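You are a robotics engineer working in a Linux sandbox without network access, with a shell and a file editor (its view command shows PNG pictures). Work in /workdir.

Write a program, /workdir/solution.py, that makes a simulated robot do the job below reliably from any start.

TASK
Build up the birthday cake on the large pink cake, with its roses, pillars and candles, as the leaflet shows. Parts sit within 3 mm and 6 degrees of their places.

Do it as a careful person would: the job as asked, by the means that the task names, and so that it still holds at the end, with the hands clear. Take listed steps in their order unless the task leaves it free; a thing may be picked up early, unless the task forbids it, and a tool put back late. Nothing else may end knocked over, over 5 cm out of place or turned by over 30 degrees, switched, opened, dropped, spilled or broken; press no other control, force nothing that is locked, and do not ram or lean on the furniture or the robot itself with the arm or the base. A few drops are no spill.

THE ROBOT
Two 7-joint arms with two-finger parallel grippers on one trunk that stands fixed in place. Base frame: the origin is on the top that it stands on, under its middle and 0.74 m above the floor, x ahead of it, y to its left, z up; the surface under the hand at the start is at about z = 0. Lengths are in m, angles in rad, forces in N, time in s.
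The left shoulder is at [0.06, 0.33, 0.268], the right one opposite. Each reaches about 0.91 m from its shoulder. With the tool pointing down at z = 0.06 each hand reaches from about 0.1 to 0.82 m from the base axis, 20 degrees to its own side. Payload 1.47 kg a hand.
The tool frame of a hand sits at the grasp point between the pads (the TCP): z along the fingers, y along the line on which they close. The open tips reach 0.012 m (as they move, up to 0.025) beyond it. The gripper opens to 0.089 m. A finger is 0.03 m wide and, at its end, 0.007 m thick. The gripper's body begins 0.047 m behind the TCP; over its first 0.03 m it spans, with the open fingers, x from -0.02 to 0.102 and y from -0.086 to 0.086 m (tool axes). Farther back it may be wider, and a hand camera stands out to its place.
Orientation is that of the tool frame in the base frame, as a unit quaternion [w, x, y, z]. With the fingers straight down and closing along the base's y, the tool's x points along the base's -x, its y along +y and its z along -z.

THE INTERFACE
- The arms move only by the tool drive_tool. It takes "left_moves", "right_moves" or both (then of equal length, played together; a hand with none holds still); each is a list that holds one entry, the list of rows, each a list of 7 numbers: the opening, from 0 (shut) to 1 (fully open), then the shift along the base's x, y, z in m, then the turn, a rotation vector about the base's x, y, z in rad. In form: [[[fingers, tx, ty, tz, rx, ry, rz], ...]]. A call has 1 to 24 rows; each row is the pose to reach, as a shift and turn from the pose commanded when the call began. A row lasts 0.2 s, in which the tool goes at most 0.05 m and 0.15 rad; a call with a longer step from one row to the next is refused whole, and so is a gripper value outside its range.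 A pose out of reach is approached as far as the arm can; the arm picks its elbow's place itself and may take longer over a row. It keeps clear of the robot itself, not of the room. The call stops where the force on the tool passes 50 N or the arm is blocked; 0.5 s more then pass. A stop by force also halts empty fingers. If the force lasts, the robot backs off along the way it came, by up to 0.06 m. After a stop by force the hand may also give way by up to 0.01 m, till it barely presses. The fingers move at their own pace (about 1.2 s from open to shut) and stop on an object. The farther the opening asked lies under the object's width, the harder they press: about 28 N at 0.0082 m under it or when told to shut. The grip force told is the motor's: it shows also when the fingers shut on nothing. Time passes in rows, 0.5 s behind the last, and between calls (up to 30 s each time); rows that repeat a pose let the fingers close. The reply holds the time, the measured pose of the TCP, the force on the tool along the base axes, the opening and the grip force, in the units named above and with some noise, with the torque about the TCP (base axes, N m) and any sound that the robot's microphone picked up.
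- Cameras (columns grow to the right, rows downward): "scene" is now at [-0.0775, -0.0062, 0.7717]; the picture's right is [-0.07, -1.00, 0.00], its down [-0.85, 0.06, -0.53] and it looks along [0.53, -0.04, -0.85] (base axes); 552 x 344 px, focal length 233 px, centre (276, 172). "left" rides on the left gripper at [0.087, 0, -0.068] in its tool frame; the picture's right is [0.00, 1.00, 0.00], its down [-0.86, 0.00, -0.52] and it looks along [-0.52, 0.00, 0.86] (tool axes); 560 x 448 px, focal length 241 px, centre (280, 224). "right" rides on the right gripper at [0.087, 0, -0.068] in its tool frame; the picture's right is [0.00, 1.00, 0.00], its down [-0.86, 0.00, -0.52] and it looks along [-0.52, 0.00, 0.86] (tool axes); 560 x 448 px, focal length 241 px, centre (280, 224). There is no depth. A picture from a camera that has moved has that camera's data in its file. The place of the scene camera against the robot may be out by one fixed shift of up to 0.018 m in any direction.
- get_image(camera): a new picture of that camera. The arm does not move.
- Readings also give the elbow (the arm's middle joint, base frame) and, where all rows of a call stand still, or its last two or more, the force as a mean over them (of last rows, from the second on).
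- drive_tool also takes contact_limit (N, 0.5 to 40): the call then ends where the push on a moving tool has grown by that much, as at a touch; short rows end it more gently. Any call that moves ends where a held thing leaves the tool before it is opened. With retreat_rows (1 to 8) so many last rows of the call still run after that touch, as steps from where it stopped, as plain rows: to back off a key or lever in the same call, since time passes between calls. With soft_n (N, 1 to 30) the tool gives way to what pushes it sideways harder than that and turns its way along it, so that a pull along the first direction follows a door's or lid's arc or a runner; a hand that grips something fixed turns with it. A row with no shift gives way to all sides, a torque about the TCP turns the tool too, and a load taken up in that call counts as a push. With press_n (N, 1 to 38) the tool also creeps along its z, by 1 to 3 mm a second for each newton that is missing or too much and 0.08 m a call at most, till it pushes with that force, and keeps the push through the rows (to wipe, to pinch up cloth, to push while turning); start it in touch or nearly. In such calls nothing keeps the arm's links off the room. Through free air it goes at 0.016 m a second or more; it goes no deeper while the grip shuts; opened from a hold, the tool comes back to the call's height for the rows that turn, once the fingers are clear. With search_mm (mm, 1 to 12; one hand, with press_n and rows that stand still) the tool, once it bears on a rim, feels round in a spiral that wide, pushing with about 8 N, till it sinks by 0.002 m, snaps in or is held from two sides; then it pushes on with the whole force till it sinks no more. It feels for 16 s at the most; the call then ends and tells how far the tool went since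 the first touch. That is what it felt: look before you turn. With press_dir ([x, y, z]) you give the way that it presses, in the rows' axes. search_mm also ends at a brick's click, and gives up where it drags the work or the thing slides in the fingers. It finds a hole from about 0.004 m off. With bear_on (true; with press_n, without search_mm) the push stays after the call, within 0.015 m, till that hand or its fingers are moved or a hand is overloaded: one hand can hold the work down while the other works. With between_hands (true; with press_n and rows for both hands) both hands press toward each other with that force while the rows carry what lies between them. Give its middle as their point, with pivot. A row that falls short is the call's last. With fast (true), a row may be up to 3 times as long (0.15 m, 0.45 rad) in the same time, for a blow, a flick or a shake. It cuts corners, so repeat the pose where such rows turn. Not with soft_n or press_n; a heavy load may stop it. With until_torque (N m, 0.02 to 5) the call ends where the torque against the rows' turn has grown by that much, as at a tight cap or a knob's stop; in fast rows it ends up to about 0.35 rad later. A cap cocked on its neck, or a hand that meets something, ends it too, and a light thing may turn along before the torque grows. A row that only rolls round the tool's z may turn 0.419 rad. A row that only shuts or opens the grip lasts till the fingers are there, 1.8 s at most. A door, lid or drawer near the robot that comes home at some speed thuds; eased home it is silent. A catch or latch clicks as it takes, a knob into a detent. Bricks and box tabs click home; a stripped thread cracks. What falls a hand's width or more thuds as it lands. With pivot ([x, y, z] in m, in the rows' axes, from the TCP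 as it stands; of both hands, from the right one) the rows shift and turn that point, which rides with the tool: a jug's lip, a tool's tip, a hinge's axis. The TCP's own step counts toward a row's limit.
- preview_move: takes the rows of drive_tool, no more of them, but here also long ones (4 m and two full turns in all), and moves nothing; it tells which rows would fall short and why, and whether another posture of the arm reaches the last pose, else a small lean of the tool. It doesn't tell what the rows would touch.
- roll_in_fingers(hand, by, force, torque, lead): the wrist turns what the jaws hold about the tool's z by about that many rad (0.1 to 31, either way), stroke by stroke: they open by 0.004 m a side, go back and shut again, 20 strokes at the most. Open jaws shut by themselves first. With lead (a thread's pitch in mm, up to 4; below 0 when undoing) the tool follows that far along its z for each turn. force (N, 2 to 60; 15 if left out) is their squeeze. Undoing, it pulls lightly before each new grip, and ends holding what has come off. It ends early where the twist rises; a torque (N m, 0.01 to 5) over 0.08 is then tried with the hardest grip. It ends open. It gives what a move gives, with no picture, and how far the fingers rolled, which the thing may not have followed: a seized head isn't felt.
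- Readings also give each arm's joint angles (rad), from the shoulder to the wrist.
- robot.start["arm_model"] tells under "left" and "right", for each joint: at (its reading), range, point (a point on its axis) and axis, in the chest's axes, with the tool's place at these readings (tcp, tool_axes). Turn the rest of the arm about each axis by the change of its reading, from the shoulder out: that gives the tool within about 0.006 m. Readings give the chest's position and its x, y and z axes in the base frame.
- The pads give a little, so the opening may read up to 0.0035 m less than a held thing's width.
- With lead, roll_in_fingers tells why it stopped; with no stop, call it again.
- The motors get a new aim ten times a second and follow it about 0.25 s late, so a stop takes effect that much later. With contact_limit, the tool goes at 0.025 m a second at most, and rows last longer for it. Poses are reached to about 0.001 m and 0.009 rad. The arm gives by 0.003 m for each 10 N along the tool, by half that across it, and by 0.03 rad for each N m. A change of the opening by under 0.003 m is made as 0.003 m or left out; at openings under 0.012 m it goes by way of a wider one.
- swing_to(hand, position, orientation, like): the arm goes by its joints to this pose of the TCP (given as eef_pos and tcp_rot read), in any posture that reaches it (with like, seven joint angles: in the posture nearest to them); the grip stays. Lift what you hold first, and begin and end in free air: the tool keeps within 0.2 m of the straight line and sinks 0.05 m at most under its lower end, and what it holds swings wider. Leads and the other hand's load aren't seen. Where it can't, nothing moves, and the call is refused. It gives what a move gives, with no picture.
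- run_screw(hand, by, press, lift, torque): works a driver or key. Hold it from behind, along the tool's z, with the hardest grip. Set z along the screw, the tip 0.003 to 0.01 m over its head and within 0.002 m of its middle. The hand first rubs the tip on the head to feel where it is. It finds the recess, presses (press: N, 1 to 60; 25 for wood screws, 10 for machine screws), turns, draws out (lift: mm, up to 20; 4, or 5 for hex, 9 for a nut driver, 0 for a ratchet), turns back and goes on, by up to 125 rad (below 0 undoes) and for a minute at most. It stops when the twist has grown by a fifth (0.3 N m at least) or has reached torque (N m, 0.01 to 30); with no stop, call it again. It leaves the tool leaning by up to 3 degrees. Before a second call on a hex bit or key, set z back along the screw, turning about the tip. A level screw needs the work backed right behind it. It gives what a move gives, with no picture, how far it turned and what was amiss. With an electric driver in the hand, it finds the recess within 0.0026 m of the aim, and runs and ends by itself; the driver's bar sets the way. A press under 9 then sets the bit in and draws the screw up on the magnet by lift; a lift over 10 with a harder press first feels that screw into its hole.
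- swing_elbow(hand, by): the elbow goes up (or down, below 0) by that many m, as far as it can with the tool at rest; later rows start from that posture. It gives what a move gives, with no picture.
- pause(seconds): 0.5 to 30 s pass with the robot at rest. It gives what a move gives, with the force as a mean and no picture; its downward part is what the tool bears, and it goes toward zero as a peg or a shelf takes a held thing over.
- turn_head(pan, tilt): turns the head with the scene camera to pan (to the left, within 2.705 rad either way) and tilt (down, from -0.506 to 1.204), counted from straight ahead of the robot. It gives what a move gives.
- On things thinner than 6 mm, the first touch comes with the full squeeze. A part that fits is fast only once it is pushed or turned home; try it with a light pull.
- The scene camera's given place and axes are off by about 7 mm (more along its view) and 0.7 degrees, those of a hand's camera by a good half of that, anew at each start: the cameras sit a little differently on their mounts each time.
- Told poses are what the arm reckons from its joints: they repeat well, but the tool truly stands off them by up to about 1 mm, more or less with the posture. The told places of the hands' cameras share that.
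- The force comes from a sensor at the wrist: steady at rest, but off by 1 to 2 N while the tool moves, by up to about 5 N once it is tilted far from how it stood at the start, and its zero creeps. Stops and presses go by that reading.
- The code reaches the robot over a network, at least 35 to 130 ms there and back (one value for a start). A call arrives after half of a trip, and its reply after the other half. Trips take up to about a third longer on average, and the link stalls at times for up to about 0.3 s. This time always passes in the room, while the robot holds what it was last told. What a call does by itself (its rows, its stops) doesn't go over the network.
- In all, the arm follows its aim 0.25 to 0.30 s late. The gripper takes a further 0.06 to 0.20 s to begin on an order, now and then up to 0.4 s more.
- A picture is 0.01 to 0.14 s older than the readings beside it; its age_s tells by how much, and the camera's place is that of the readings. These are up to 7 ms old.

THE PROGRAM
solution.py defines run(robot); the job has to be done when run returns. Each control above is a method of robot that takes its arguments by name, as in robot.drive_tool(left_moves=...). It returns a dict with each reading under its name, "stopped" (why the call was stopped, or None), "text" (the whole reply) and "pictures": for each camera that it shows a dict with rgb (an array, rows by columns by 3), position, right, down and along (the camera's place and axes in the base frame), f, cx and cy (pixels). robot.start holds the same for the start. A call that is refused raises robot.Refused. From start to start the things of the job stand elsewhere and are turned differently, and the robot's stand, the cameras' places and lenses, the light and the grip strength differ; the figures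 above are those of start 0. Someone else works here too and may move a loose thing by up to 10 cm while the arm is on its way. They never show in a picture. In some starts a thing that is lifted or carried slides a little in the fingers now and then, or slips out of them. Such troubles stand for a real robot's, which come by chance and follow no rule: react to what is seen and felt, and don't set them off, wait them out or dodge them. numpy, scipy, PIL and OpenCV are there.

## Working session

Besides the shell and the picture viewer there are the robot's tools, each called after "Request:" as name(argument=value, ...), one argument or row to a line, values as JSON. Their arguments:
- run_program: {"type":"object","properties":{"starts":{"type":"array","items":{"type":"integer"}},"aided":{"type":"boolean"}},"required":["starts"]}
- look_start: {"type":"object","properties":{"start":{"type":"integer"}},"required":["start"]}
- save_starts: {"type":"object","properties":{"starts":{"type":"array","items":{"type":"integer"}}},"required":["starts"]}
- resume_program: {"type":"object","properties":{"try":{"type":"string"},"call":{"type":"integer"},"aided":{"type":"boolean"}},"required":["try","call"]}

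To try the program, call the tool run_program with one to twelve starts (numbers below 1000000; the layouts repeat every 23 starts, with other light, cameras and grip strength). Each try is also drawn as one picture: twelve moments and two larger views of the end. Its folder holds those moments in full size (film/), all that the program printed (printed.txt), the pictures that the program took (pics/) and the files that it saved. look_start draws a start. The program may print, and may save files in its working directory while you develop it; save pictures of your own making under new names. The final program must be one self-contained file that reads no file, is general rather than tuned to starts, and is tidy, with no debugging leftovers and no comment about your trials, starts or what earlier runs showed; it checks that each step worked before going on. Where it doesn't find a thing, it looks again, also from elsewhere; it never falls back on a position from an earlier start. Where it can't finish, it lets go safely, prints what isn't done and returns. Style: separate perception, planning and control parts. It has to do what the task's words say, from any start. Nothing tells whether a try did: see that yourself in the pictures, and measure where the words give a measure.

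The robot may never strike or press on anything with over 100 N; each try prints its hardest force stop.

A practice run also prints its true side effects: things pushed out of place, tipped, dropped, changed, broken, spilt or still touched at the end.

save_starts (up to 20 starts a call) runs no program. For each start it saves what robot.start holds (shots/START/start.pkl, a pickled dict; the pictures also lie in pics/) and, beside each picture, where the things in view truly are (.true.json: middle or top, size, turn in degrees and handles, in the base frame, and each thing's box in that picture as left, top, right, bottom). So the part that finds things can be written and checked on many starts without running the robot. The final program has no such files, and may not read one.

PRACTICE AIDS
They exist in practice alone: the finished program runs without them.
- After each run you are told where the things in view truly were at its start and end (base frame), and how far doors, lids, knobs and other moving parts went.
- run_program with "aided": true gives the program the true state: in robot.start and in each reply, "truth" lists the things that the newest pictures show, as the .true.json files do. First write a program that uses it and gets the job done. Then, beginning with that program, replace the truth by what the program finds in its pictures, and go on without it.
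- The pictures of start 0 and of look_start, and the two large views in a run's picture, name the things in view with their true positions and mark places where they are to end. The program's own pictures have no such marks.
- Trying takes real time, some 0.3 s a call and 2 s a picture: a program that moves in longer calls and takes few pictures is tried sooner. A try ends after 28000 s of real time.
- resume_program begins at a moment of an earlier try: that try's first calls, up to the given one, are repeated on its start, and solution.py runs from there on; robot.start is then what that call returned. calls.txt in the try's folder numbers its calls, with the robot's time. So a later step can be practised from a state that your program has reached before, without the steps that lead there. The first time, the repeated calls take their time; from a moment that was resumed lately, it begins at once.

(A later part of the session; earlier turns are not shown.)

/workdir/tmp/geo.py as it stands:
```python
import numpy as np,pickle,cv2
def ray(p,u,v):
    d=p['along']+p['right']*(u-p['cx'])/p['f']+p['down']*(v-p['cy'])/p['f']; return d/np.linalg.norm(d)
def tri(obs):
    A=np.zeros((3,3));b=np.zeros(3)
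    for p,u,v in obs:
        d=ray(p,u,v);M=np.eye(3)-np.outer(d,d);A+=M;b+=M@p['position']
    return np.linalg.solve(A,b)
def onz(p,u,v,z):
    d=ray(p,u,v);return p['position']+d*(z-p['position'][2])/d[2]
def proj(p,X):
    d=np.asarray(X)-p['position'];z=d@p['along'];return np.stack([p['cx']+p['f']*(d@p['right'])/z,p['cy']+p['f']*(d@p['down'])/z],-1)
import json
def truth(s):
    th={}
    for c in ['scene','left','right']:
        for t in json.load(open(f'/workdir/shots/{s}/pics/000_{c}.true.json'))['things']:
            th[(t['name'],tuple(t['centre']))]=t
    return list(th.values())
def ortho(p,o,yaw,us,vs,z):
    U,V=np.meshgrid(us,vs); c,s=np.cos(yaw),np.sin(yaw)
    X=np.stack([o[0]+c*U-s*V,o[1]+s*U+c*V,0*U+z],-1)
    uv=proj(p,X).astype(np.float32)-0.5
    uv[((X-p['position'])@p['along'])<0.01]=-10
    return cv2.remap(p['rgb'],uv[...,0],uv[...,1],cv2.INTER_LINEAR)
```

```bash
cd /workdir; cat src/d_view.py src/g_parts.py src/h_marks.py
```

```text
# ======================================================================================
# Perception: pictures
# ======================================================================================

def ramp(values, start, end):
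    """0 at `start`, 1 at `end`, and linear between them."""
    return np.clip((values - start) / (end - start), 0, 1)


def sample(image, pixels, outside=0.0):
    """The image, read between its pixels at the given (column, row) places."""
    flat = np.asarray(pixels, np.float32).reshape(-1, 2)
    count, width = len(flat), 1024
    flat = np.pad(flat, ((0, -count % width), (0, 0))).reshape(-1, width, 2)
    values = cv2.remap(image, flat, None, cv2.INTER_LINEAR, borderValue=(outside,) * 4)
    return values.reshape((-1,) + image.shape[2:])[:count].reshape(pixels.shape[:-1] + image.shape[2:])


def tints_of(rgb):
    """An image of log brightness, and of red and blue against green as log ratios."""
    logs = np.log(cv2.GaussianBlur(rgb.astype(np.float32), (0, 0), 0.6) + 4)
    return np.dstack([logs[..., 1], logs[..., 0] - logs[..., 1], logs[..., 2] - logs[..., 1]])


class View:
    """One picture with the pose of its camera: x to the right, y down and z along the view."""

    def __init__(self, picture, hand=None):
        self.hand, self.rgb, self.robot = hand, np.asarray(picture['rgb']), []
        self.tints, self.focal = tints_of(self.rgb), float(picture['f'])
        self.middle = np.array([picture['cx'], picture['cy']]) - 0.5
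        self.size = np.array(self.rgb.shape[1::-1])
        axes = np.array([picture[key] for key in ('right', 'down', 'along')], float).T
        self.pose = frame(rotation(rotation_vector(axes)), picture['position'])

    @property
    def eye(self):
        return self.pose[:3, 3]

    def project(self, points):
        """Pixels (column, row) of points; those behind the camera fall far outside."""
        local = (points - self.eye) @ self.pose[:3, :3]
        ahead = local[..., 2:]
        return np.where(ahead > 0.01, self.middle + self.focal * local[..., :2] / np.maximum(ahead, 0.01), -1e4)

    def rays(self, pixels):
        flat = (pixels - self.middle) / self.focal
        return unit(np.concatenate([flat, np.ones_like(flat[..., :1])], -1) @ self.pose[:3, :3].T)

    def on_level(self, pixels, height):
        rays = self.rays(pixels)
        return self.eye + rays * ((height - self.eye[2]) / np.minimum(rays[..., 2], -1e-3))[..., None]

    def shows(self, pixels, margin=0):
        return ((pixels >= margin) & (pixels <= self.size - 1 - margin)).all(-1)

    def depth_of(self, solids):
        """How far each pixel sees before it meets one of the solids, erring on the near side."""
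        columns, rows = (np.arange(0.5, size, 2) for size in self.size)
        rays = self.rays(np.stack(np.meshgrid(columns, rows), -1))
        depth = np.full(rays.shape[:2], 9.0, np.float32)
        for solid in solids:
            local = (solid.centre - self.eye) @ self.pose[:3, :3]
            if local[2] + solid.reach < 0.02:
                continue
            ahead = np.maximum(local[2] + np.array([-1, 1]) * solid.reach, 0.01)[:, None, None]
            corners = self.middle + self.focal * (local[:2] + np.array([[-1], [1]]) * solid.reach) / ahead
            low, high = (np.clip(end / 2, 0, 1e4).astype(int) for end in (corners.min((0, 1)), corners.max((0, 1)) + 3))
            window = np.s_[low[1]:high[1], low[0]:high[0]]
            depth[window] = np.minimum(depth[window], solid.hit(self.eye, rays[window]))
        return cv2.resize(cv2.erode(depth, np.ones((3, 3))), tuple(self.size), interpolation=cv2.INTER_NEAREST)

    def past(self, solids=(), slack=0.0):
        """The same view, knowing that the robot and these solids hide what lies over `slack` behind them."""
        other = copy.copy(self)
        other.screen = self.depth_of([*self.robot, *solids]) + slack
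        return other

    def moved(self, shift):
        other = copy.copy(self)
        other.pose = shifted(self.pose, shift)
        return other

    def blind_to(self, solids):
        """The same view, with nothing seen in front of these solids either."""
        other = copy.copy(self)
        other.screen = np.where(self.depth_of(solids) < np.minimum(self.screen + 0.03, 5), 0, self.screen) if solids else self.screen
        return other

    def sees(self, points, slack=3 * MM):
        """Whether points lie in the picture with nothing known before them."""
        pixels = self.project(points)
        column, row = np.moveaxis(np.clip(np.round(pixels), 0, self.size - 1).astype(int), -1, 0)
        return self.shows(pixels, 2) & (self.screen[row, column] > norm(points - self.eye) - slack)


def likeness(colour, tints):
    """How much tints (..., 3) look like a named colour, from 0 to 1."""
    light, red, blue = np.moveaxis(tints, -1, 0)
    return {
        'red': lambda: ramp(red, 0.55, 0.9) * ramp(blue, -0.7, -0.3),
        'yellow': lambda: ramp(blue, -0.65, -1.05) * ramp(red, 0.6, 0.42),
        'gold': lambda: ramp(red + blue, -0.25, -0.42) * ramp(blue, -0.3, -0.5),
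        'blue': lambda: ramp(blue - red, 0.17, 0.4),
        'white': lambda: ramp(blue, -0.33, -0.22) * ramp(red + blue, 0.1, 0) * ramp(light + 2 * (red - blue), 4.8, 5.3),
        'pink': lambda: ramp(red, 0.04, 0.1) * ramp(blue, -0.13, -0.05) * ramp(light, 4.4, 4.8),
        'grey': lambda: ramp(red - blue, 0.16, 0.06) * ramp(red, 0.09, 0.04) * ramp(np.abs(light - 4.3), 1.2, 0.8),
        'ivory': lambda: (ramp(light + 6 * (red - blue), 4.6, 5.2) * ramp(red - blue + 0.15 * light, 1.28, 1.15)
                          * ramp(light, 3.6, 4.1) * ramp(red + blue, 0.25, 0.12)),
        'pale': lambda: ramp(light, 3.7, 4.1) * ramp(red, 0.75, 0.5) * ramp(blue, -0.6, -0.35) * ramp(blue - red, 0.12, 0.04),
        'wood': lambda: ramp(red - blue, 0.3, 0.45) * ramp(red, 0.06, 0.14) * ramp(blue, -0.15, -0.25),
    }[colour]()


def contrast(tints, others, half=0.35):
    """How clearly two colours differ, from 0 to 1; a difference of `half` gives 0.5."""
    difference = norm((tints - others) * np.array([1, 2, 2], np.float32))
    return difference / (difference + half)


def pooled(views, images, points, doubt=0.3):
    """The mean of the images at the points, over the views that see them; unseen points get 0."""
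    total, count = 0, doubt
    for view, image in zip(views, images):
        seen = view.sees(points)
        total, count = total + seen * sample(image, view.project(points)), count + seen
    return total / count


def search(score, start, spread, random, rounds=12, count=80):
    """Climbs to a peak of a score that takes many rows of values at once; returns the values and their score."""
    middle, scatter, weights = np.array(start, float), np.diag(spread), np.log(count // 5 + 0.5) - np.log1p(range(count // 5))
    weights /= weights.sum()
    for _ in range(rounds):
        steps = random.normal(size=(count // 2, len(middle))) @ scatter.T
        steps = np.vstack([steps, -steps])
        best = steps[np.argsort(-score(middle + steps))[:len(weights)]]
        middle = middle + weights @ best
        scatter = np.linalg.cholesky(0.25 * scatter @ scatter.T + 0.75 * (best.T * weights) @ best)
    return middle, score(middle[None])[0]


# ======================================================================================
# Perception: the loose parts
# ======================================================================================

SURE_FIT = 0.4; FAR = (0.35, 1.1, 0.45)
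LOOK_ALIKE = {'yellow': 'gold', 'gold': 'yellow'}


class Outline:
    """Points on a shape's silhouette and on its face, for each angle between its axis and the eye.

    They are given in the shape's frame, turned so that the eye lies toward +x.
    """

    STEP, EDGE_POINTS, FACE_POINTS = np.radians(5), 48, 16

    def __init__(self, shape):
        self.palette = sorted(set(shape.colours))
        corners = np.vstack([[0, 0], np.c_[shape.depths, shape.radii], [shape.length, 0]])
        along = np.r_[0, np.cumsum(norm(np.diff(corners, axis=0)))]
        self.grain = along[-1] / 170
        marks = np.arange(0, along[-1], self.grain)
        depths, radii = (np.interp(marks, along, column) for column in corners.T)
        rings = radii[:, None, None] * circle(96) + depths[:, None, None] * UP
        rows = np.clip(np.searchsorted(along, marks) - 2, 0, len(shape.colours) - 1)
        colours = np.repeat([self.palette.index(shape.colours[row]) for row in rows], rings.shape[1])
        tables = [self.trace(rings, colours, tilt) for tilt in np.arange(0, np.pi + 0.01, self.STEP)]
        self.points, self.normals, self.colours, sizes = (np.array(table) for table in zip(*tables))
        self.weights = np.repeat(sizes / sizes.mean(0), [self.EDGE_POINTS, self.FACE_POINTS], 1) / self.points.shape[1]

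    def trace(self, rings, colours, tilt):
        axes, points = about(1, tilt), rings.reshape(-1, 3)
        flat = (rings @ axes)[..., :2] / self.grain * 2
        flat += 4 - flat.min((0, 1))
        front = np.full((flat.max((0, 1))[::-1] + 5).astype(int), -1, np.int32)
        for i in np.arange(len(rings) - 1)[::1 if tilt < np.pi / 2 else -1]:
            hull = cv2.convexHull(np.round(flat[i:i + 2].reshape(-1, 2)).astype(np.int32))
            cv2.fillConvexPoly(front, hull, int(i))
        mask = (front >= 0).astype(np.uint8)
        rim = max(cv2.findContours(mask, cv2.RETR_EXTERNAL, cv2.CHAIN_APPROX_NONE)[0], key=len)[:, 0]
        picks = np.linspace(0, len(rim), self.EDGE_POINTS, endpoint=False).astype(int)
        tangents = unit(rim[(picks + 4) % len(rim)] - rim[picks - 4])
        inside = np.argwhere(cv2.erode(mask, np.ones((5, 5))))[:, ::-1]
        spots = np.vstack([rim[picks], inside[np.linspace(0, len(inside) - 1, self.FACE_POINTS + 2).astype(int)[1:-1]]])
        ring = front[spots[:, 1], spots[:, 0]]
        nearest = ring * rings.shape[1] + norm(flat[ring] - spots[:, None]).argmin(1)
        places = np.c_[(spots - flat[0, 0]) * self.grain / 2, points[nearest] @ axes[:, 2]] @ axes.T
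        normals = np.c_[-tangents[:, 1], tangents[:, 0], np.zeros(len(picks))] @ axes.T
        return places, normals, colours[nearest], (cv2.arcLength(rim, True), mask.sum())

    def evidence(self, view, tops, axes, spread, by_cake=False):
        """For each pose: the mean support (-1 to 1) that its points get from the view, and the share seen.

        By a cake, white takes on the cake's colour: there faint edges count, and none that lack the part's colour.
        """
        toward = view.eye - tops
        sides = np.round(angle_between(toward, axes) / self.STEP).astype(int)
        turned = np.swapaxes(axes_along(axes, toward), 1, 2)
        points = tops[:, None] + self.points[sides] @ turned
        outward = self.normals[sides] @ turned * (spread * norm(toward) / view.focal)[:, None, None]
        edge, face = np.split(points, [self.EDGE_POINTS], 1)
        inner, outer = np.split(sample(view.tints, view.project(np.hstack([edge - outward, face, edge + outward]))),
                                [points.shape[1]], 1)
        palette = [('pale' if by_cake else 'ivory') if colour == 'white' else colour for colour in self.palette]
        own = np.choose(self.colours[sides], [likeness(colour, inner) for colour in palette])
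        half, anyhow, bar = (0.15, 0.8, 0.7) if by_cake else FAR
        edges = contrast(inner[:, :self.EDGE_POINTS], outer, half) * (anyhow + (2 - anyhow) * own[:, :self.EDGE_POINTS]) - bar
        seen = view.sees(points) * self.weights[sides]
        return (np.hstack([edges, own[:, self.EDGE_POINTS:] - 0.6]) * seen).sum(1), seen.sum(1)


outline_of = functools.cache(Outline)


def sphere(count):
    """Directions spread evenly all round."""
    steps = np.arange(count) + 0.5
    return direction(steps * np.pi * (3 - 5 ** 0.5), np.arcsin(1 - 2 * steps / count))


class Fitter:
    """Fits a shape to several views. With platforms it has to rest on them or on the table; without, it is by a cake."""

    def __init__(self, shape, views, random, platforms=None):
        self.shape, self.views, self.random, self.platforms = shape, views, random, platforms

    def unrest(self, tops, axes):
        """How far each pose floats or sinks in, from 0 to 1; an upright part may stand in a hole."""
        if self.platforms is None or self.shape is PLATE:
            return 0
        rings = tops[:, None] + axes[:, None] * self.shape.depths[:, None]
        lowest = rings[..., 2] - self.shape.radii * norm(axes[:, :2])[:, None]
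        floating = (lowest - level_under(rings, self.platforms)).min(1)
        sunk = (level_under(rings, self.platforms[:1]) - lowest).max(1)
        for solid in self.platforms[1:]:
            inside = (0.5 * self.shape.radii - solid.distance(rings)).max(1)
            sunk = np.maximum(sunk, inside * ramp(axes[:, 2], -0.998, -0.99))
        miss = np.maximum(np.maximum(floating, sunk) - 0.5 * MM, 0)
        return miss / (miss + 4 * MM)

    def support(self, tops, axes, spread=1.0):
        """How well the views bear out each pose, and how much of it they show; both summed over the views."""
        total, seen = np.sum([outline_of(self.shape).evidence(view, tops, axes, spread, self.platforms is None)
                              for view in self.views], 0)
        return total - 0.3 * len(self.views) * self.unrest(tops, axes), seen

    def refine(self, pose, shift, turn, stiffness=0.0, spread=1.0, rounds=12):
        """The best pose near the given one, its support, and its fit (about 0.5 for a true part, 0 for none).

        `shift` and `turn` tell how far off the pose may be, and `stiffness` how much it is to be trusted.
        """
        scale = np.r_[np.full(3, shift), np.broadcast_to(turn, 2)]

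        def unpack(values):
            axes = unit(pose[:3, 2] + (values * scale)[..., 3:] @ pose[:3, :2].T)
            return pose[:3, 3] + (values * scale)[..., :3] + (pose[:3, 2] - axes) * self.shape.middle, axes

        def score(values):
            return self.support(*unpack(values), spread)[0] - stiffness * np.log1p(norm(values) ** 2)

        top, axis = unpack(search(score, np.zeros(5), np.ones(5), self.random, rounds)[0])
        total, seen = self.support(top[None], axis[None], spread)
        return frame(axes_along(axis, pose[:3, 0]), top), total[0], total[0] / (seen[0] + 0.25 * len(self.views) ** 0.5)

    def any_way(self, spot):
        """The pose of a part whose middle lies near the spot, and its fit. Poses of easy rest are favoured."""
        shape, axes = self.shape, np.vstack([-UP, UP, sphere(260)])
        axes = axes[axes[:, 2] < {PLATE: -0.8, CANDLE: 0.3}.get(shape, 2)]
        depths = shape.middle + shape.length * (np.linspace(-0.3, 0.3, 5) if shape.length > 0.05 else np.zeros(1))
        tops = spot - axes * depths[:, None, None]
        scores = self.support(tops.reshape(-1, 3), np.tile(axes, (len(depths), 1)), 2.0)[0].reshape(tops.shape[:2])
        poses, scores = frame(axes_along(axes), tops[scores.argmax(0), range(len(axes))]), scores.max(0)
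        rough = []
        while len(rough) < 4 and np.isfinite(scores.max()):
            best = scores.argmax()
            scores[angle_between(axes, axes[best]) < 0.9] = -np.inf
            rough.append(self.refine(poses[best], 3 * MM, 0.2, spread=1.4, rounds=6))
        free = self.refine(max(rough, key=lambda entry: entry[1])[0], 1.5 * MM, 0.12)
        found = [(1.0, free)]
        for pose in poses[np.abs(axes[:, 2]) == 1]:
            found.append((1.15 if pose[2, 2] < 0 else 1.03, self.refine(pose, 3 * MM, 0, rounds=9)))
        if abs(free[0][2, 2]) < 0.6:
            flat = frame(axes_along(free[0][:3, 2] * [1, 1, 0], UP), free[0][:3, 3] + UP * free[0][2, 2] * shape.middle)
            found.append((1.1, self.refine(flat, 2 * MM, (0, 0.1), rounds=9)))
        pose, _, fit = max(found, key=lambda entry: entry[0] * entry[1][1])[1]
        return pose, fit


def nearest_views(views, spot, count=8):
    return sorted((view for view in views if view.sees(spot, 15 * MM)), key=lambda view: norm(view.eye - spot))[:count]


def coloured_spots(views, colour, cells, size, count):
    """The cells (x, y, z, 3) at which most views show a blob of the colour, best first."""
    votes = pooled(views, [likeness(colour, view.tints) for view in views], cells, 1.0)
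    step = norm(cells[1, 0, 0] - cells[0, 0, 0])
    votes = ndimage.gaussian_filter(votes, size / step / 2, mode='constant')
    peaks = np.argwhere((votes == ndimage.maximum_filter(votes, 1 + 2 * int(size / step + 0.5))) & (votes > 0.12))
    peaks = peaks[np.argsort(-votes[tuple(peaks.T)])[:count]]
    return cells[tuple(peaks.T)]


def find_parts(shape, views, cells, world, count, random, hunches=()):
    """Parts of a shape that the world does not hold yet, as (fit, thing), best first.

    About `count` are expected; `hunches` are spots to try besides those that the colour points to.
    """
    colour, size = shape.colours[0], min(shape.radius, 25 * MM)
    alike = [solid for item in world.items for solid in item.solids_of(colour, LOOK_ALIKE.get(colour, colour))]
    views = [view.past(world.solids()).blind_to(alike) for view in views]
    found = []
    for spot in [*coloured_spots(views, colour, cells, size, 2 * count + 3), *hunches]:
        near = nearest_views(views, spot)
        if len(near) >= 2 and not (count and any(fit > SURE_FIT and thing.distance(spot) < 0 for fit, thing in found)):
            pose, fit = Fitter(shape, near, random, world.platforms(spot, 0.08)).any_way(spot)
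            found.append((fit, Thing(shape, pose)))
    kept = []
    for fit, thing in sorted(found, key=lambda entry: -entry[0]):
        if min(item.distance(thing.middle) for item in world.items + [other for _, other in kept]) > 3 * MM:
            kept.append((fit, thing))
    return kept


# ======================================================================================
# Perception: a part over its seat
# ======================================================================================

class Landmarks:
    """The free holes of a cake and the parts on it; those near the focus count most."""

    def __init__(self, cake, holes, parts, focus):
        self.centres, self.bores, self.parts, self.focus = cake.holes()[holes], cake.shape.bores[holes], parts, focus

    def weight(self, point):
        return 1 / (1 + (norm(point - self.focus) / 0.045) ** 2)

    def evidence(self, view, motions):
        """How well the view bears out each motion (n, 4, 4) of the cake, and how much of the marks it shows."""
        total, shown = np.zeros(len(motions)), 0.0
        width = max(0.6 * MM, 0.9 * norm(view.eye - self.focus) / view.focal)
        for centre, bore in zip(self.centres, self.bores):
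            rings = centre + np.array([bore - width, bore + width])[:, None, None] * circle(24)
            seen = view.sees(transform(motions, rings[1])) * self.weight(centre) / 24
            inner, outer = (sample(view.tints, view.project(transform(motions, ring)))[..., 0] for ring in rings)
            total += (np.sqrt(np.clip(1 - np.exp(inner - outer), 0, 0.6)) * seen).sum(1) - 0.15 * seen.sum(1)
            shown += seen.sum(1).mean()
        for part in self.parts:
            poses, weight = motions @ part.pose, 0.4 * self.weight(part.middle)
            support, seen = outline_of(part.shape).evidence(view, poses[:, :3, 3], poses[:, :3, 2], 1.0)
            total, shown = total + weight * support, shown + weight * seen.mean()
        return total, shown

    def offset(self, view, span=5 * MM):
        """How far, across the line of sight, the marks show from where they should; and the fit (0 to 1)."""
        across, shift = axes_along(self.focus - view.eye)[:, :2], np.zeros(3)
        for half in (span, 1.2 * MM):
            shifts = shift + grid(*[np.linspace(-half, half, 13)] * 2) @ across.T
            total, shown = self.evidence(view, frame(origin=shifts))
            weights = np.maximum(total - total.max() + 0.08 * abs(total.max()), 0) + 1e-12
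            shift = shifts[total.argmax()] if half == span else weights @ shifts / weights.sum()
        return shift, total.max() / (shown + 0.1)


def common_shift(views, offsets, focus):
    """The level shift of a cake that best explains the offsets seen in the views."""
    across = np.vstack([axes_along(focus - view.eye)[:, :2].T for view in views])
    seen = np.sum(across * np.repeat(offsets, 2, 0), 1)
    return np.r_[np.linalg.solve(across[:, :2].T @ across[:, :2] + 0.05 * np.eye(2), across[:, :2].T @ seen), 0]


def fit_held(shape, views, pose, tool, random):
    """The pose of a part in a hand, and the fit. It is taken to have slid between the pads only if that shows clearly."""
    fitter, pad = Fitter(shape, views, random), transform(tool, UP[None] * (finger_reach(0.02) - 8 * MM))[0]
    slides = grid(np.radians(np.arange(-40, 41, 4)), *[np.arange(-4, 5) * 2 * MM] * 2)
    turns = rotation(np.outer(slides[:, 0], tool[:3, 1]))
    tops = pad + turns @ (pose[:3, 3] - pad) + slides[:, 1:] @ tool[:3, [0, 2]].T
    best = np.argmax(fitter.support(tops, turns @ pose[:3, 2], 1.6)[0] - 0.003 * norm(slides / [0.15, 3 * MM, 3 * MM]) ** 2)
    slid = fitter.refine(frame(turns[best] @ pose[:3, :3], tops[best]), 1 * MM, (0.04, 0.015), 0.01)
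    kept = fitter.refine(pose, 0.8 * MM, (0.03, 0.015), 0.02)
    return (slid if slid[1] > kept[1] + 0.05 else kept)[::2]


def height_over_seat(views, seat):
    """How far a part that stands in a seat is from home, and the fit."""
    heights = np.arange(-3 * MM, seat.shape.entry, 0.25 * MM)
    tops = seat.pose[:3, 3] + np.outer(heights, UP)
    total, seen = Fitter(seat.shape, views, None).support(tops, np.tile(-UP, (len(tops), 1)))
    fits = ndimage.gaussian_filter1d(total / (seen + 0.25), 1.5)
    return heights[fits.argmax()], fits.max()


def turn_to_feet(views, plate):
    """The plate's pose, turned about its axis so that its feet lie where they show; and the fit."""
    turns = np.radians(np.arange(-45, 45, 0.5))
    tops = transform(plate @ frame(about(2, turns)), FEET).reshape(-1, 3)
    axes = np.tile(plate[:3, 2], (len(tops), 1))
    total, seen = np.sum([outline_of(FOOT).evidence(view, tops, axes, 1.0) for view in views], 0).reshape(2, -1, 4).sum(2)
    fits = ndimage.gaussian_filter1d(total / (seen + 0.5), 1.5, mode='wrap')
    return plate @ frame(about(2, turns[fits.argmax()])), fits.max() - np.median(fits)
```

```bash
cd /workdir; cat src/e_scene.py src/f_cakes.py; cat tmp/load.py tmp/sum.py tmp/lg.sh; ls runs | tail -20
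```

```text
# ======================================================================================
# Perception: the table's layout
# ======================================================================================

def find_mat(view):
    """The pose of the grey rectangle that has wood all round it, and how well it fits (0 to 1)."""
    picture = np.dstack([likeness(colour, view.tints) for colour in ('grey', 'wood')])
    step = 5 * MM
    across = np.arange(-0.85, 0.85, step)
    inner = np.round(2 * MAT_HALF[1::-1] / step).astype(int)
    best = (0.0, None)
    for yaw in np.radians(np.arange(0, 180, 1.5)):
        cells = transform(frame(about(2, yaw), (0.45, 0, MAT_TOP)), grid(across, across, [0]))
        pixels = view.project(cells.reshape(len(across), -1, 3))
        colours = sample(picture, pixels)
        inside = cv2.boxFilter(colours, -1, tuple(inner), normalize=False) / inner.prod()
        around = cv2.boxFilter(colours, -1, tuple(inner + 16), normalize=False) / inner.prod() - inside
        score = (inside - around) @ [1, -1] * ramp(around[..., 1], 0.05, 0.15)
        score *= np.hypot(across, across[:, None]) < 0.4
        if score.max() > best[0]:
            best = (score.max(), frame(about(2, yaw), cells[score.argmax()]))
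    return best[1], best[0]


def find_board(views, mat):
    """The board's pose from the holes in its racks, given roughly where the mat lies; and the fit."""
    turns = np.radians(np.arange(-5, 5.1, 0.2))
    rough = upright(mat[:3, 3] + UP * (BOARD.length - MAT_TOP), azimuth_of(mat[:3, 0]))
    return match_holes(views, BOARD, rough, 0.06, np.r_[turns, turns + np.pi])


def colour_cast(views, board):
    """How far a camera's tints are off, judged by the grey mat in its views."""
    points = transform(board, grid(np.linspace(-0.4, 0.4, 40), np.linspace(-0.13, 0.13, 13), [BOARD.length - MAT_TOP]))
    tints = np.vstack([sample(view.tints, view.project(points[view.sees(points)])) for view in views])
    warmth = tints[:, 1] - tints[:, 2]
    return (np.median(tints[warmth < np.median(warmth)], 0) - [0, -0.06, 0.01]) * [0, 1, 1]


def find_leaflet(views, board, random):
    """The pose of the pale sheet that stands beside the board, and how well it fits (0 to 1)."""
    border = np.array([(0, a, b) for a, b in grid(*[np.linspace(-1, 1, 7)] * 2) if max(abs(a), abs(b)) == 1])
    face = SHEET_HALF * grid([0], *[np.linspace(-0.75, 0.75, 4)] * 2)

    def sheet(values, lean):
        return frame(about(2, values[..., 2]) @ about(1, -lean), values * [1, 1, 0]) @ frame(origin=SHEET_HALF * UP)

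    def score(values, lean, band):
        sheets = sheet(values, lean)
        points = transform(sheets, np.vstack([face, border * (SHEET_HALF - band), border * (SHEET_HALF + band)]))
        total, count = 0, 1.5
        for view in views:
            in_front = np.sum(unit(view.eye - sheets[:, :3, 3]) * sheets[:, :3, 0], -1) > 0.25
            seen = (view.sees(points) * in_front[:, None])[:, :-len(border)]
            inside, inner, outer = np.split(sample(view.tints, view.project(points)), [len(face), -len(border)], 1)
            edge = likeness('white', inner) * contrast(inner, outer) * (1 - likeness('white', outer))
            total, count = total + seen * np.hstack([likeness('white', inside) - 0.2, 2 * edge - 0.2]), count + seen
        return (total / count).mean(1)

    tries = grid(np.arange(0, 1, 0.05), np.arange(-0.9, 0.9, 0.05), np.radians(np.arange(0, 360, 15)))
    local = transform(inverse(board), tries * [1, 1, 0])
    tries = tries[(np.abs(local[:, :2]) > MAT_HALF[:2] - 0.03).any(1) & (norm(local) < 0.8)]
    found = []
    for lean in SHEET_LEANS:
        for values in tries[np.argsort(-score(tries, lean, 0.04))[:5]]:
            for band in (0.025, 0.01, 0.004):
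                values, fit = search(functools.partial(score, lean=lean, band=band), values,
                                     band * np.array([1, 1, 5]), random, 5, 40)
            found.append((sheet(values, lean), fit))
    return max(found, key=lambda entry: entry[1])


# ======================================================================================
# Perception: the cakes, their holes, and where the cameras sit on the hands
# ======================================================================================

def circle(count):
    return direction(np.linspace(0, 2 * np.pi, count, endpoint=False))


def find_pink_disc(views, area):
    """The middle of the large cake's top to within a centimetre, or None; `area` is the mat's pose."""
    step = 5 * MM
    along, across = np.arange(-0.55, 0.55, step), np.arange(-0.3, 0.3, step)
    cells = transform(area, grid(along, across, [BIG_CAKE.length])).reshape(len(along), -1, 3)
    pink = pooled(views, [likeness('pink', view.tints) for view in views], cells)
    disc = cv2.getStructuringElement(cv2.MORPH_ELLIPSE, (int(2 * BIG_CAKE.radii[0] / step),) * 2)
    score = cv2.filter2D(pink, -1, disc / disc.sum(), borderType=cv2.BORDER_CONSTANT)
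    return cells.reshape(-1, 3)[score.argmax()] if score.max() > 0.3 else None


def dark_spots(view, pose, half):
    """A map, a millimetre to the cell, of small dark spots in the plane of a cake's top."""
    across = np.arange(-half, half + 1) * MM
    cells = transform(pose, grid(across, across, [0])).reshape(len(across), -1, 3)
    green = sample(view.rgb[..., 1].astype(np.float32), view.project(cells))
    spot = cv2.GaussianBlur(green, (0, 0), 1.8)
    around = cv2.morphologyEx(spot, cv2.MORPH_CLOSE, cv2.getStructuringElement(cv2.MORPH_ELLIPSE, (17, 17)))
    seen = cv2.erode(view.sees(cells).astype(np.uint8), np.ones((7, 7)))
    return cv2.GaussianBlur(np.minimum(1 - spot / (around + 1), 0.5) * seen, (0, 0), 1.2)


def match_holes(views, shape, pose, span, turns):
    """The pose within `span` and the turns at which the shape's holes best lie on dark spots, and the fit."""
    reach, radius = int(span / MM), int(norm(shape.holes).max() / MM) + 3
    half, size = reach + radius, 2 * reach + 1
    spots = np.mean([dark_spots(view, pose, half) for view in views], 0)
    best = (-1.0, pose)
    for turn in turns:
        corners = np.round(shape.holes[:, :2] @ about(2, turn)[:2, :2].T / MM).astype(int) + radius
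        score = np.mean([spots[i:i + size, j:j + size] for i, j in corners], 0)
        if score.max() > best[0]:
            shift = (np.array(np.unravel_index(score.argmax(), score.shape)) - reach) * MM
            best = (score.max(), pose @ frame(about(2, turn), (*shift, 0)))
    return best[1], best[0]


def spot_holes(view, shape, pose, span=2.5 * MM):
    """Where each hole's rim truly shows near its expected place (n, 3), and whether it shows clearly."""
    shifts = grid(*[np.linspace(-span, span, 21)] * 2, [0])
    rim = circle(24)
    green = view.rgb[..., 1].astype(np.float32)
    places, clear = [], []
    for hole, bore in zip(shape.holes, shape.bores):
        width = max(0.6 * MM, 0.7 * norm(view.eye - pose[:3, 3]) / view.focal)
        rings = transform(pose, hole + shifts[:, None] + np.array([bore - width, bore + width])[:, None, None, None] * rim)
        inner, outer = sample(green, view.project(rings))
        score = np.sqrt(np.clip(1 - inner / (outer + 1), 0, 0.6)).mean(1)
        weight = np.maximum(score - 0.85 * score.max(), 0) + 1e-9
        shift = weight @ shifts / weight.sum()
        places.append(transform(pose, (hole + shift)[None])[0])
        seen = view.sees(rings[1, score.argmax()]).mean()
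        clear.append(score.max() > 0.38 and seen > 0.85 and np.abs(shift).max() < 0.85 * span)
    return np.array(places), np.array(clear)


def first_hole_is_red(views, pose):
    """Whether the red rings lie round the large cake's even holes, and the yellow ones round the odd."""
    rings = transform(pose, BIG_CAKE.holes[:6, None] + 7.3 * MM * circle(20))
    blue = pooled(views, [view.tints[..., 2] for view in views], rings).mean(1)
    return blue[::2].sum() > blue[1::2].sum()


def nudge(values):
    """A small motion from a shift and a rotation vector."""
    return frame(rotation(values[3:]), values[:3])


def calibrate(views, top):
    """Finds the large cake's pose and both cameras' mounts together, from the holes seen in the views.

    Returns the pose, the mounts and the share of the sightings that agree with them.
    """
    start, fit = max((match_holes([view], BIG_CAKE, upright(top), 25 * MM, np.radians(np.arange(0, 180, 1.5)))
                      for view in views), key=lambda found: found[1])
    sightings = []
    for view in views:
        pose, fit = match_holes([view], BIG_CAKE, start, 25 * MM, np.radians(np.arange(-3, 3.1, 0.75)))
        places, clear = spot_holes(view, BIG_CAKE, pose)
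        if clear.sum() >= 5:
            sightings.append((view, BIG_CAKE.holes[clear], view.rays(view.project(places[clear])) @ view.pose[:3, :3]))

    def unpack(values):
        mounts = {hand: MOUNT @ nudge(values[6 * i:6 * i + 6]) for i, hand in enumerate(HANDS)}
        return start @ frame(about(2, values[15]), values[12:15]), mounts

    def errors(values):
        pose, mounts = unpack(values)
        found = [values[:12] / np.tile([3 * MM] * 3 + [0.012] * 3, 2), values[14:15] / (0.3 * MM)]
        for view, holes, rays in sightings:
            local = transform(inverse(view.tool @ mounts[view.hand]) @ pose, holes)
            found.append((local - rays * norm(local)[:, None]).ravel() / (0.7 * MM))
        return np.concatenate(found)

    fitted = optimize.least_squares(errors, np.zeros(16), loss='soft_l1', x_scale=1e-3)
    agreeing = norm(fitted.fun[13:].reshape(-1, 3)) < 2.5
    counts = [sum(view.hand == hand for view, _, _ in sightings) for hand in HANDS]
    return *unpack(fitted.x), agreeing.mean() if min(counts) >= 3 else 0.0


import glob,pickle,time,sys,json
exec(''.join(open(f).read() for f in sorted(glob.glob('/workdir/src/[a-x]_*.py'))))
np.set_printoptions(precision=4,suppress=True,linewidth=170)
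sys.path.insert(0,'/workdir/tmp')
from tile import tile
from geo import truth
def start(s): return pickle.load(open(f'/workdir/shots/{s}/start.pkl','rb'))
def data(path):
    d=pickle.load(open(path,'rb')); V=[]
    for x in d['views']:
        v=View.__new__(View); v.__dict__.update(x); V.append(v); v.tints=tints_of(v.rgb)
        v.robot=[Box(p,h) if n=='Box' else Ball(p[:3,3],h) for n,p,h in v.robot] if isinstance(v.robot,list) else []
    d['views']=V; return d
def bgr(v): return np.ascontiguousarray(v.rgb[:,:,::-1])
SURV={int(p.split('start')[1].split('/')[0]):p for p in glob.glob('/workdir/runs/011_start*/data.pkl')}
def alltruth(d,s=None):
    T={}
    for v in d['views']:
        for t in v.truth or []: T[(t['name'],tuple(t['centre']))]=t
    return list(T.values())
def readtool(v):
    i=0 if v.hand=='left' else 1; n=len(v.robot)//2
    return v.robot[i*n+17].pose@inverse(hand_boxes(0.0888)[0][0].pose)
def calibrated(s):
    import os
    d=data(SURV[s]); V=[v for v in d['views'] if v.hand]; f=f'/workdir/tmp/cal{s}.pkl'
    for v in V: v.tool=frame(v.tool[:3,:3],readtool(v)[:3,3])
    if not os.path.exists(f):
        S=[v.past() for v in V]
        pose,m,ok=calibrate(S,find_pink_disc(S,d['mat']))
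        for v in V: v.pose=v.tool@m[v.hand]
        if not first_hole_is_red([v.past() for v in V],pose): pose=pose@frame(about(2,np.pi))
        pickle.dump((pose,m),open(f,'wb'))
    d['cake'],d['mounts']=pickle.load(open(f,'rb'))
    for v in V: v.pose=v.tool@d['mounts'][v.hand]
    d['hand']=V; d['scenes']=[View(d['start']['pictures']['scene']),d['views'][-1]]; d['truth']=alltruth(d)
    return d

def laid(s):
    d=calibrated(s); board,lf,casts=pickle.load(open(f'/workdir/tmp/lay{s}.pkl','rb'))
    for v in d['hand']: v.tints=v.tints-casts[v.hand].astype(np.float32)
    w=World(); w.floor=0; w.add(board_at(board)); w.add(leaflet_at(lf)); w.add(Thing(BIG_CAKE,d['cake']))
    c=transform(board,STAND_PLACE[None])[0]*[1,1,0]+UP*0.093
    sp,fit=match_holes([v.past() for v in d['hand']],SMALL_CAKE,upright(c),0.02,np.radians(np.arange(0,90,1.0)))
    w.add(Thing(SMALL_CAKE,sp)); d.update(world=w,board=board,leaflet=lf,small=sp,smallfit=fit); return d
KEY={'red rose':'red sugar','yellow rose':'yellow sugar','pillar':'pillar','holder':'holder','candle':'twist','plate':'separator'}
def centre(t): return t.point((0.039 if t.shape is PLATE else t.shape.length)/2)
def match(t,T):
    c=centre(t); T=[x for x in T if KEY[t.name] in x['name']]
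    if not T: return None,np.ones(3),0
    x=min(T,key=lambda x:norm(c-x['centre'])); return x,c-x['centre'],np.degrees(angle_between(t.axis,-UP))-x['tilt']
def draw(im,v,t,col=(255,0,255),k=1,o=(0,0)):
    ol=outline_of(t.shape); tw=v.eye-t.top; i=int(round(angle_between(tw,t.axis)/ol.STEP))
    for p in v.project(t.top+ol.points[i,:48]@axes_along(t.axis,tw).T): cv2.circle(im,tuple(np.round(((p-o+.5)*k-.5)*16).astype(int)),12,col,-1,cv2.LINE_AA,4)
def crop(v,t,half=None,out=150,extra=()):
    p=v.project(t.point(t.shape.length/2)); half=half or int(max(t.shape.length*.75,t.shape.radius*1.3)*v.focal/norm(v.eye-t.top)); o=np.round(p).astype(int)-half; k=out/(2*half)
    M=np.array([[k,0,-o[0]*k+(k-1)/2],[0,k,-o[1]*k+(k-1)/2]],float); im=cv2.warpAffine(bgr(v),M,(out,out),flags=cv2.INTER_CUBIC)
    draw(im,v,t,k=k,o=o)
    for e in extra: draw(im,v,e,(0,255,0),k,o)
    return im
_dev=open('/workdir/tmp/dev.py').read()
SHAPES={s.name:s for s in (PLATE,*ROSES.values(),CANDLE,PILLAR,HOLDER,BIG_CAKE,SMALL_CAKE,FOOT,BOARD)}
class Upk(pickle.Unpickler):
    def persistent_load(s,p): return SHAPES[p[1]] if p[0]=='shape' else globals()[p[1]] if p[0]=='class' else None
def upk(p): return Upk(open(p,'rb')).load()
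def vw(run,n,pose=None):
    v=upk(f'/workdir/runs/{run}/view{n}.pkl'); v.tints=tints_of(v.rgb)-(v.cast if v.cast is not None else 0)
    if pose is not None: v.pose=pose
    return v
def views_of(run): return sorted(int(p.split('view')[1][:-4]) for p in glob.glob(f'/workdir/runs/{run}/view*.pkl'))
def state(run,n):
    d=upk(f'/workdir/runs/{run}/state{n}.pkl'); w=World(); w.items[:]=d['items']; w.floor=0.0
    P=Planner(d['start'],w); return d,w,P,Handling(P)
def desc(m): return None if m is None else f'{m.hand[0]} {"E" if abs(m.hold[1,2])>.7 else "b"}{np.degrees(np.arctan2(m.hold[0,2],m.hold[2,2])):.0f} t{np.degrees(angle_between(m.tool[:3,2],-UP)):.0f} w{m.opening*1000:.0f} c{m.cost:.1f}'
import sys,re,glob
for f in sorted(glob.glob(f'/workdir/runs/{sys.argv[1]}_start*/log.txt'),key=lambda p:int(p.split('start')[1].split('/')[0])):
    if len(sys.argv)>2 and f.split('start')[1].split('/')[0] not in sys.argv[2:]: continue
    out=[];n=0;last=None;rep=0
    for l in open(f):
        m=re.match(r'   #(\d+)',l); w=None
        if m:
            n=m.group(1)
            if 'STOPPED' in l and 'contact_limit' not in l: w='HARDSTOP'
            elif 'STOPPED' in l: w='touch'+re.search(r'limit=([\d]+)',l).group(1)
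        elif 'REFUSED' in l: w='refused'
        elif l.startswith('!! TROUBLE'): w='['+l[11:].strip()[:46]+']'
        elif l.startswith('* plan') and '> None' in l: w='lay'
        elif l.startswith('* SEATED'):
            k=l.split()[2]; w=k[0] if k not in('plate',) else 'PLATE'
        elif l.startswith('* TAMP'): w='tamp'
        elif l.startswith('* MOVED'): w='MOVED('+l.split()[2]+')'
        elif l.startswith('* held'):
            m=re.search(r'err \[(.*?)\] tilt (\d+)/(\d+) fit ([-\d.]+)',l)
            if m:
                e=max(abs(float(x)) for x in m.group(1).split())
                if e>1.6 or int(m.group(2))>5 or int(m.group(3))>5 or float(m.group(4))<.2: w=f'held({e},{m.group(2)}/{m.group(3)},{m.group(4)})'
        elif l.startswith('Traceback'): w='END'
        elif l.startswith('* NOTE'): w=l[7:].strip()
        if w:
            if len(w)==1 or w=='PLATE': out.append(w)
            elif w in [o.split('@')[0] for o in out[-3:]] and w[0]=='[': out[-1]+='+'
            else: out.append(f'{w}@{n}')
    print(f.split('/')[-2][9:]+':',' '.join(out))
# usage: lg.sh run from to
awk -v a=$2 -v b=$3 '/^   #/{n=substr($1,2)+0} n>=a && n<=b' /workdir/runs/$1/log.txt | grep -vE ' pause | get_image |^\* found' | sed -E 's/ q=\[[^]]*\]//g;s/rt=[0-9]* cpu=[0-9.]* t=[0-9.]* *//;s/drive_tool/drv/;s/contact_limit/cl/;s/ +/ /g;s/stopped in row ([0-9]+).*changed by/r\1/;s/swing_to (left|right) err=[^]]*\] dq=[0-9.]*/sw \1/' | cut -c1-${4:-150}
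011_start19
011_start2
011_start3
011_start4
011_start6
011_start7
011_start9
012_start0
013_start0
013_start19
013_start3
013_start4
014_start0
014_start1
014_start19
014_start3
014_start4
014_start5
014_start6
014_start7
```

```bash
cd /workdir; grep -n "hardest press" runs/014_start*/log.txt | awk -F: '{print $1}' | uniq -c; for s in 6 19; do grep -m1 "hardest press" runs/014_start$s/log.txt | cut -c1-600; grep "MOVED" runs/014_start$s/log.txt; done; awk '/^   #/{n=substr($1,2)+0} n>=349 && n<=356' runs/014_start6/log.txt | cut -c1-260; ls runs/014_start6 | head -8; ls runs/011_start*/data.pkl | wc -l
```

```text
    198 runs/014_start6/log.txt
   #312 swing_to rt=1152 cpu=0.0 t=480.8  right err=[ 1.2 -0.2  2.6] dq=0.02 p=[0.6077, -0.3139, 0.0776] F=[0.4, 0.6, 0.5] w=0.0376 q=[0.11, 1.18, -0.02, 0.67, -0.14, 1.97, -0.24] {'the right upper arm leant on something, up to 45 N': '', 'hardest press of base, trunk or arm so far': '45 N'}
* MOVED cake leaflet [ 0.203 -0.012  0.133] [ 0.205 -0.008  0.133] 0 None
* MOVED separator plate [ 0.505 -0.04   0.03 ] [0.363 0.117 0.025] 10 None
* MOVED separator plate [0.363 0.117 0.025] [0.519 0.19  0.177] 1 None
* MOVED separator plate [0.519 0.19  0.177] [0.517 0.189 0.179] 1 None
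* MOVED separator plate [0.517 0.189 0.179] [0.516 0.192 0.148] 0 None
* MOVED cake leaflet [ 0.177 -0.007  0.133] [ 0.187 -0.011  0.133] 0 None
* MOVED cake leaflet [ 0.187 -0.011  0.133] [ 0.189 -0.007  0.133] 0 None
* MOVED cake leaflet [ 0.189 -0.007  0.133] [ 0.193 -0.01   0.133] 0 None
   #349 get_image rt=1263 cpu=0.0 t=None camera=left {'taken': ''}
* offset right 346 [-0.2  0.1  0. ] 0.62 d=0.21 el=86
* offset left 349 [-0.1  0.1 -0.1] 0.58 d=0.15 el=32
* held at [0.548 0.164 0.143] err [0.4 0.1 0.3] tilt 1/0 fit 0.42 moved [0.2 0.3 0. ] 0.7
   #350 drive_tool rt=1267 cpu=0.4 t=531.3  right n=5 d=[  0.3  -0.4 -16.2] p=[0.5448, 0.144, 0.1636] F=[0.32, 0.28, 0.25] w=0.0212 q=[0.68, 0.48, 0.04, 1.81, 1.35, 0.47, -1.8] {'hardest press of base, trunk or arm so far': '45 N'}
   #351 drive_tool rt=1270 cpu=0.0 t=532.5  right n=3 d=[-0.3  0.3 -0.8] p=[0.5443, 0.1442, 0.1628] F=[0.3, 0.23, 0.14] w=0.0212 q=[0.67, 0.48, 0.04, 1.81, 1.37, 0.48, -1.82] {'hardest press of base, trunk or arm so far': '45 N'}
   #352 drive_tool rt=1278 cpu=0.0 t=536.0 contact_limit=3.0 right n=14 d=[  0.2   0.1 -10. ] p=[0.5446, 0.1448, 0.1532] F=[0.9, 0.1, 0.0] w=0.0212 q=[0.66, 0.5, 0.05, 1.8, 1.38, 0.47, -1.83] {'hardest press of base, trunk or arm so far': '45 N'}
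   #353 drive_tool rt=1290 cpu=0.0 t=539.2 contact_limit=14.0 right n=13 d=[  0.    0.  -15.4] p=[0.545, 0.1446, 0.138] F=[0.26, 0.08, 1.64] w=0.0212 q=[0.65, 0.53, 0.06, 1.8, 1.42, 0.46, -1.88] {'hardest press of base, trunk or arm so far': '45 N'}
* pressed, short 0.2
   #354 drive_tool rt=1294 cpu=0.0 t=540.4  right n=1 d=[0. 0. 0.] p=[0.5448, 0.1445, 0.1374] F=[0.28, 0.17, 0.85] w=0.0312 q=[0.65, 0.53, 0.06, 1.8, 1.42, 0.46, -1.88] {'hardest press of base, trunk or arm so far': '45 N'}
   #355 drive_tool rt=1295 cpu=0.0 t=541.7  right n=3 d=[ 0.  0. 15.] p=[0.544, 0.1445, 0.1521] F=[0.7, 0.1, 0.2] w=0.0312 q=[0.66, 0.5, 0.05, 1.8, 1.38, 0.47, -1.84] {'hardest press of base, trunk or arm so far': '45 N'}
   #356 drive_tool rt=1297 cpu=0.0 t=542.9  right n=3 d=[ 0.5 -0.2 52.7] p=[0.5453, 0.1438, 0.2048] F=[0.2, 0.3, 0.4] w=0.0312 q=[0.68, 0.41, 0.03, 1.81, 1.25, 0.5, -1.68] {'hardest press of base, trunk or arm so far': '45 N'}
calls.txt
film
film.png
held110.pkl
held149.pkl
held184.pkl
held220.pkl
held258.pkl
12
```

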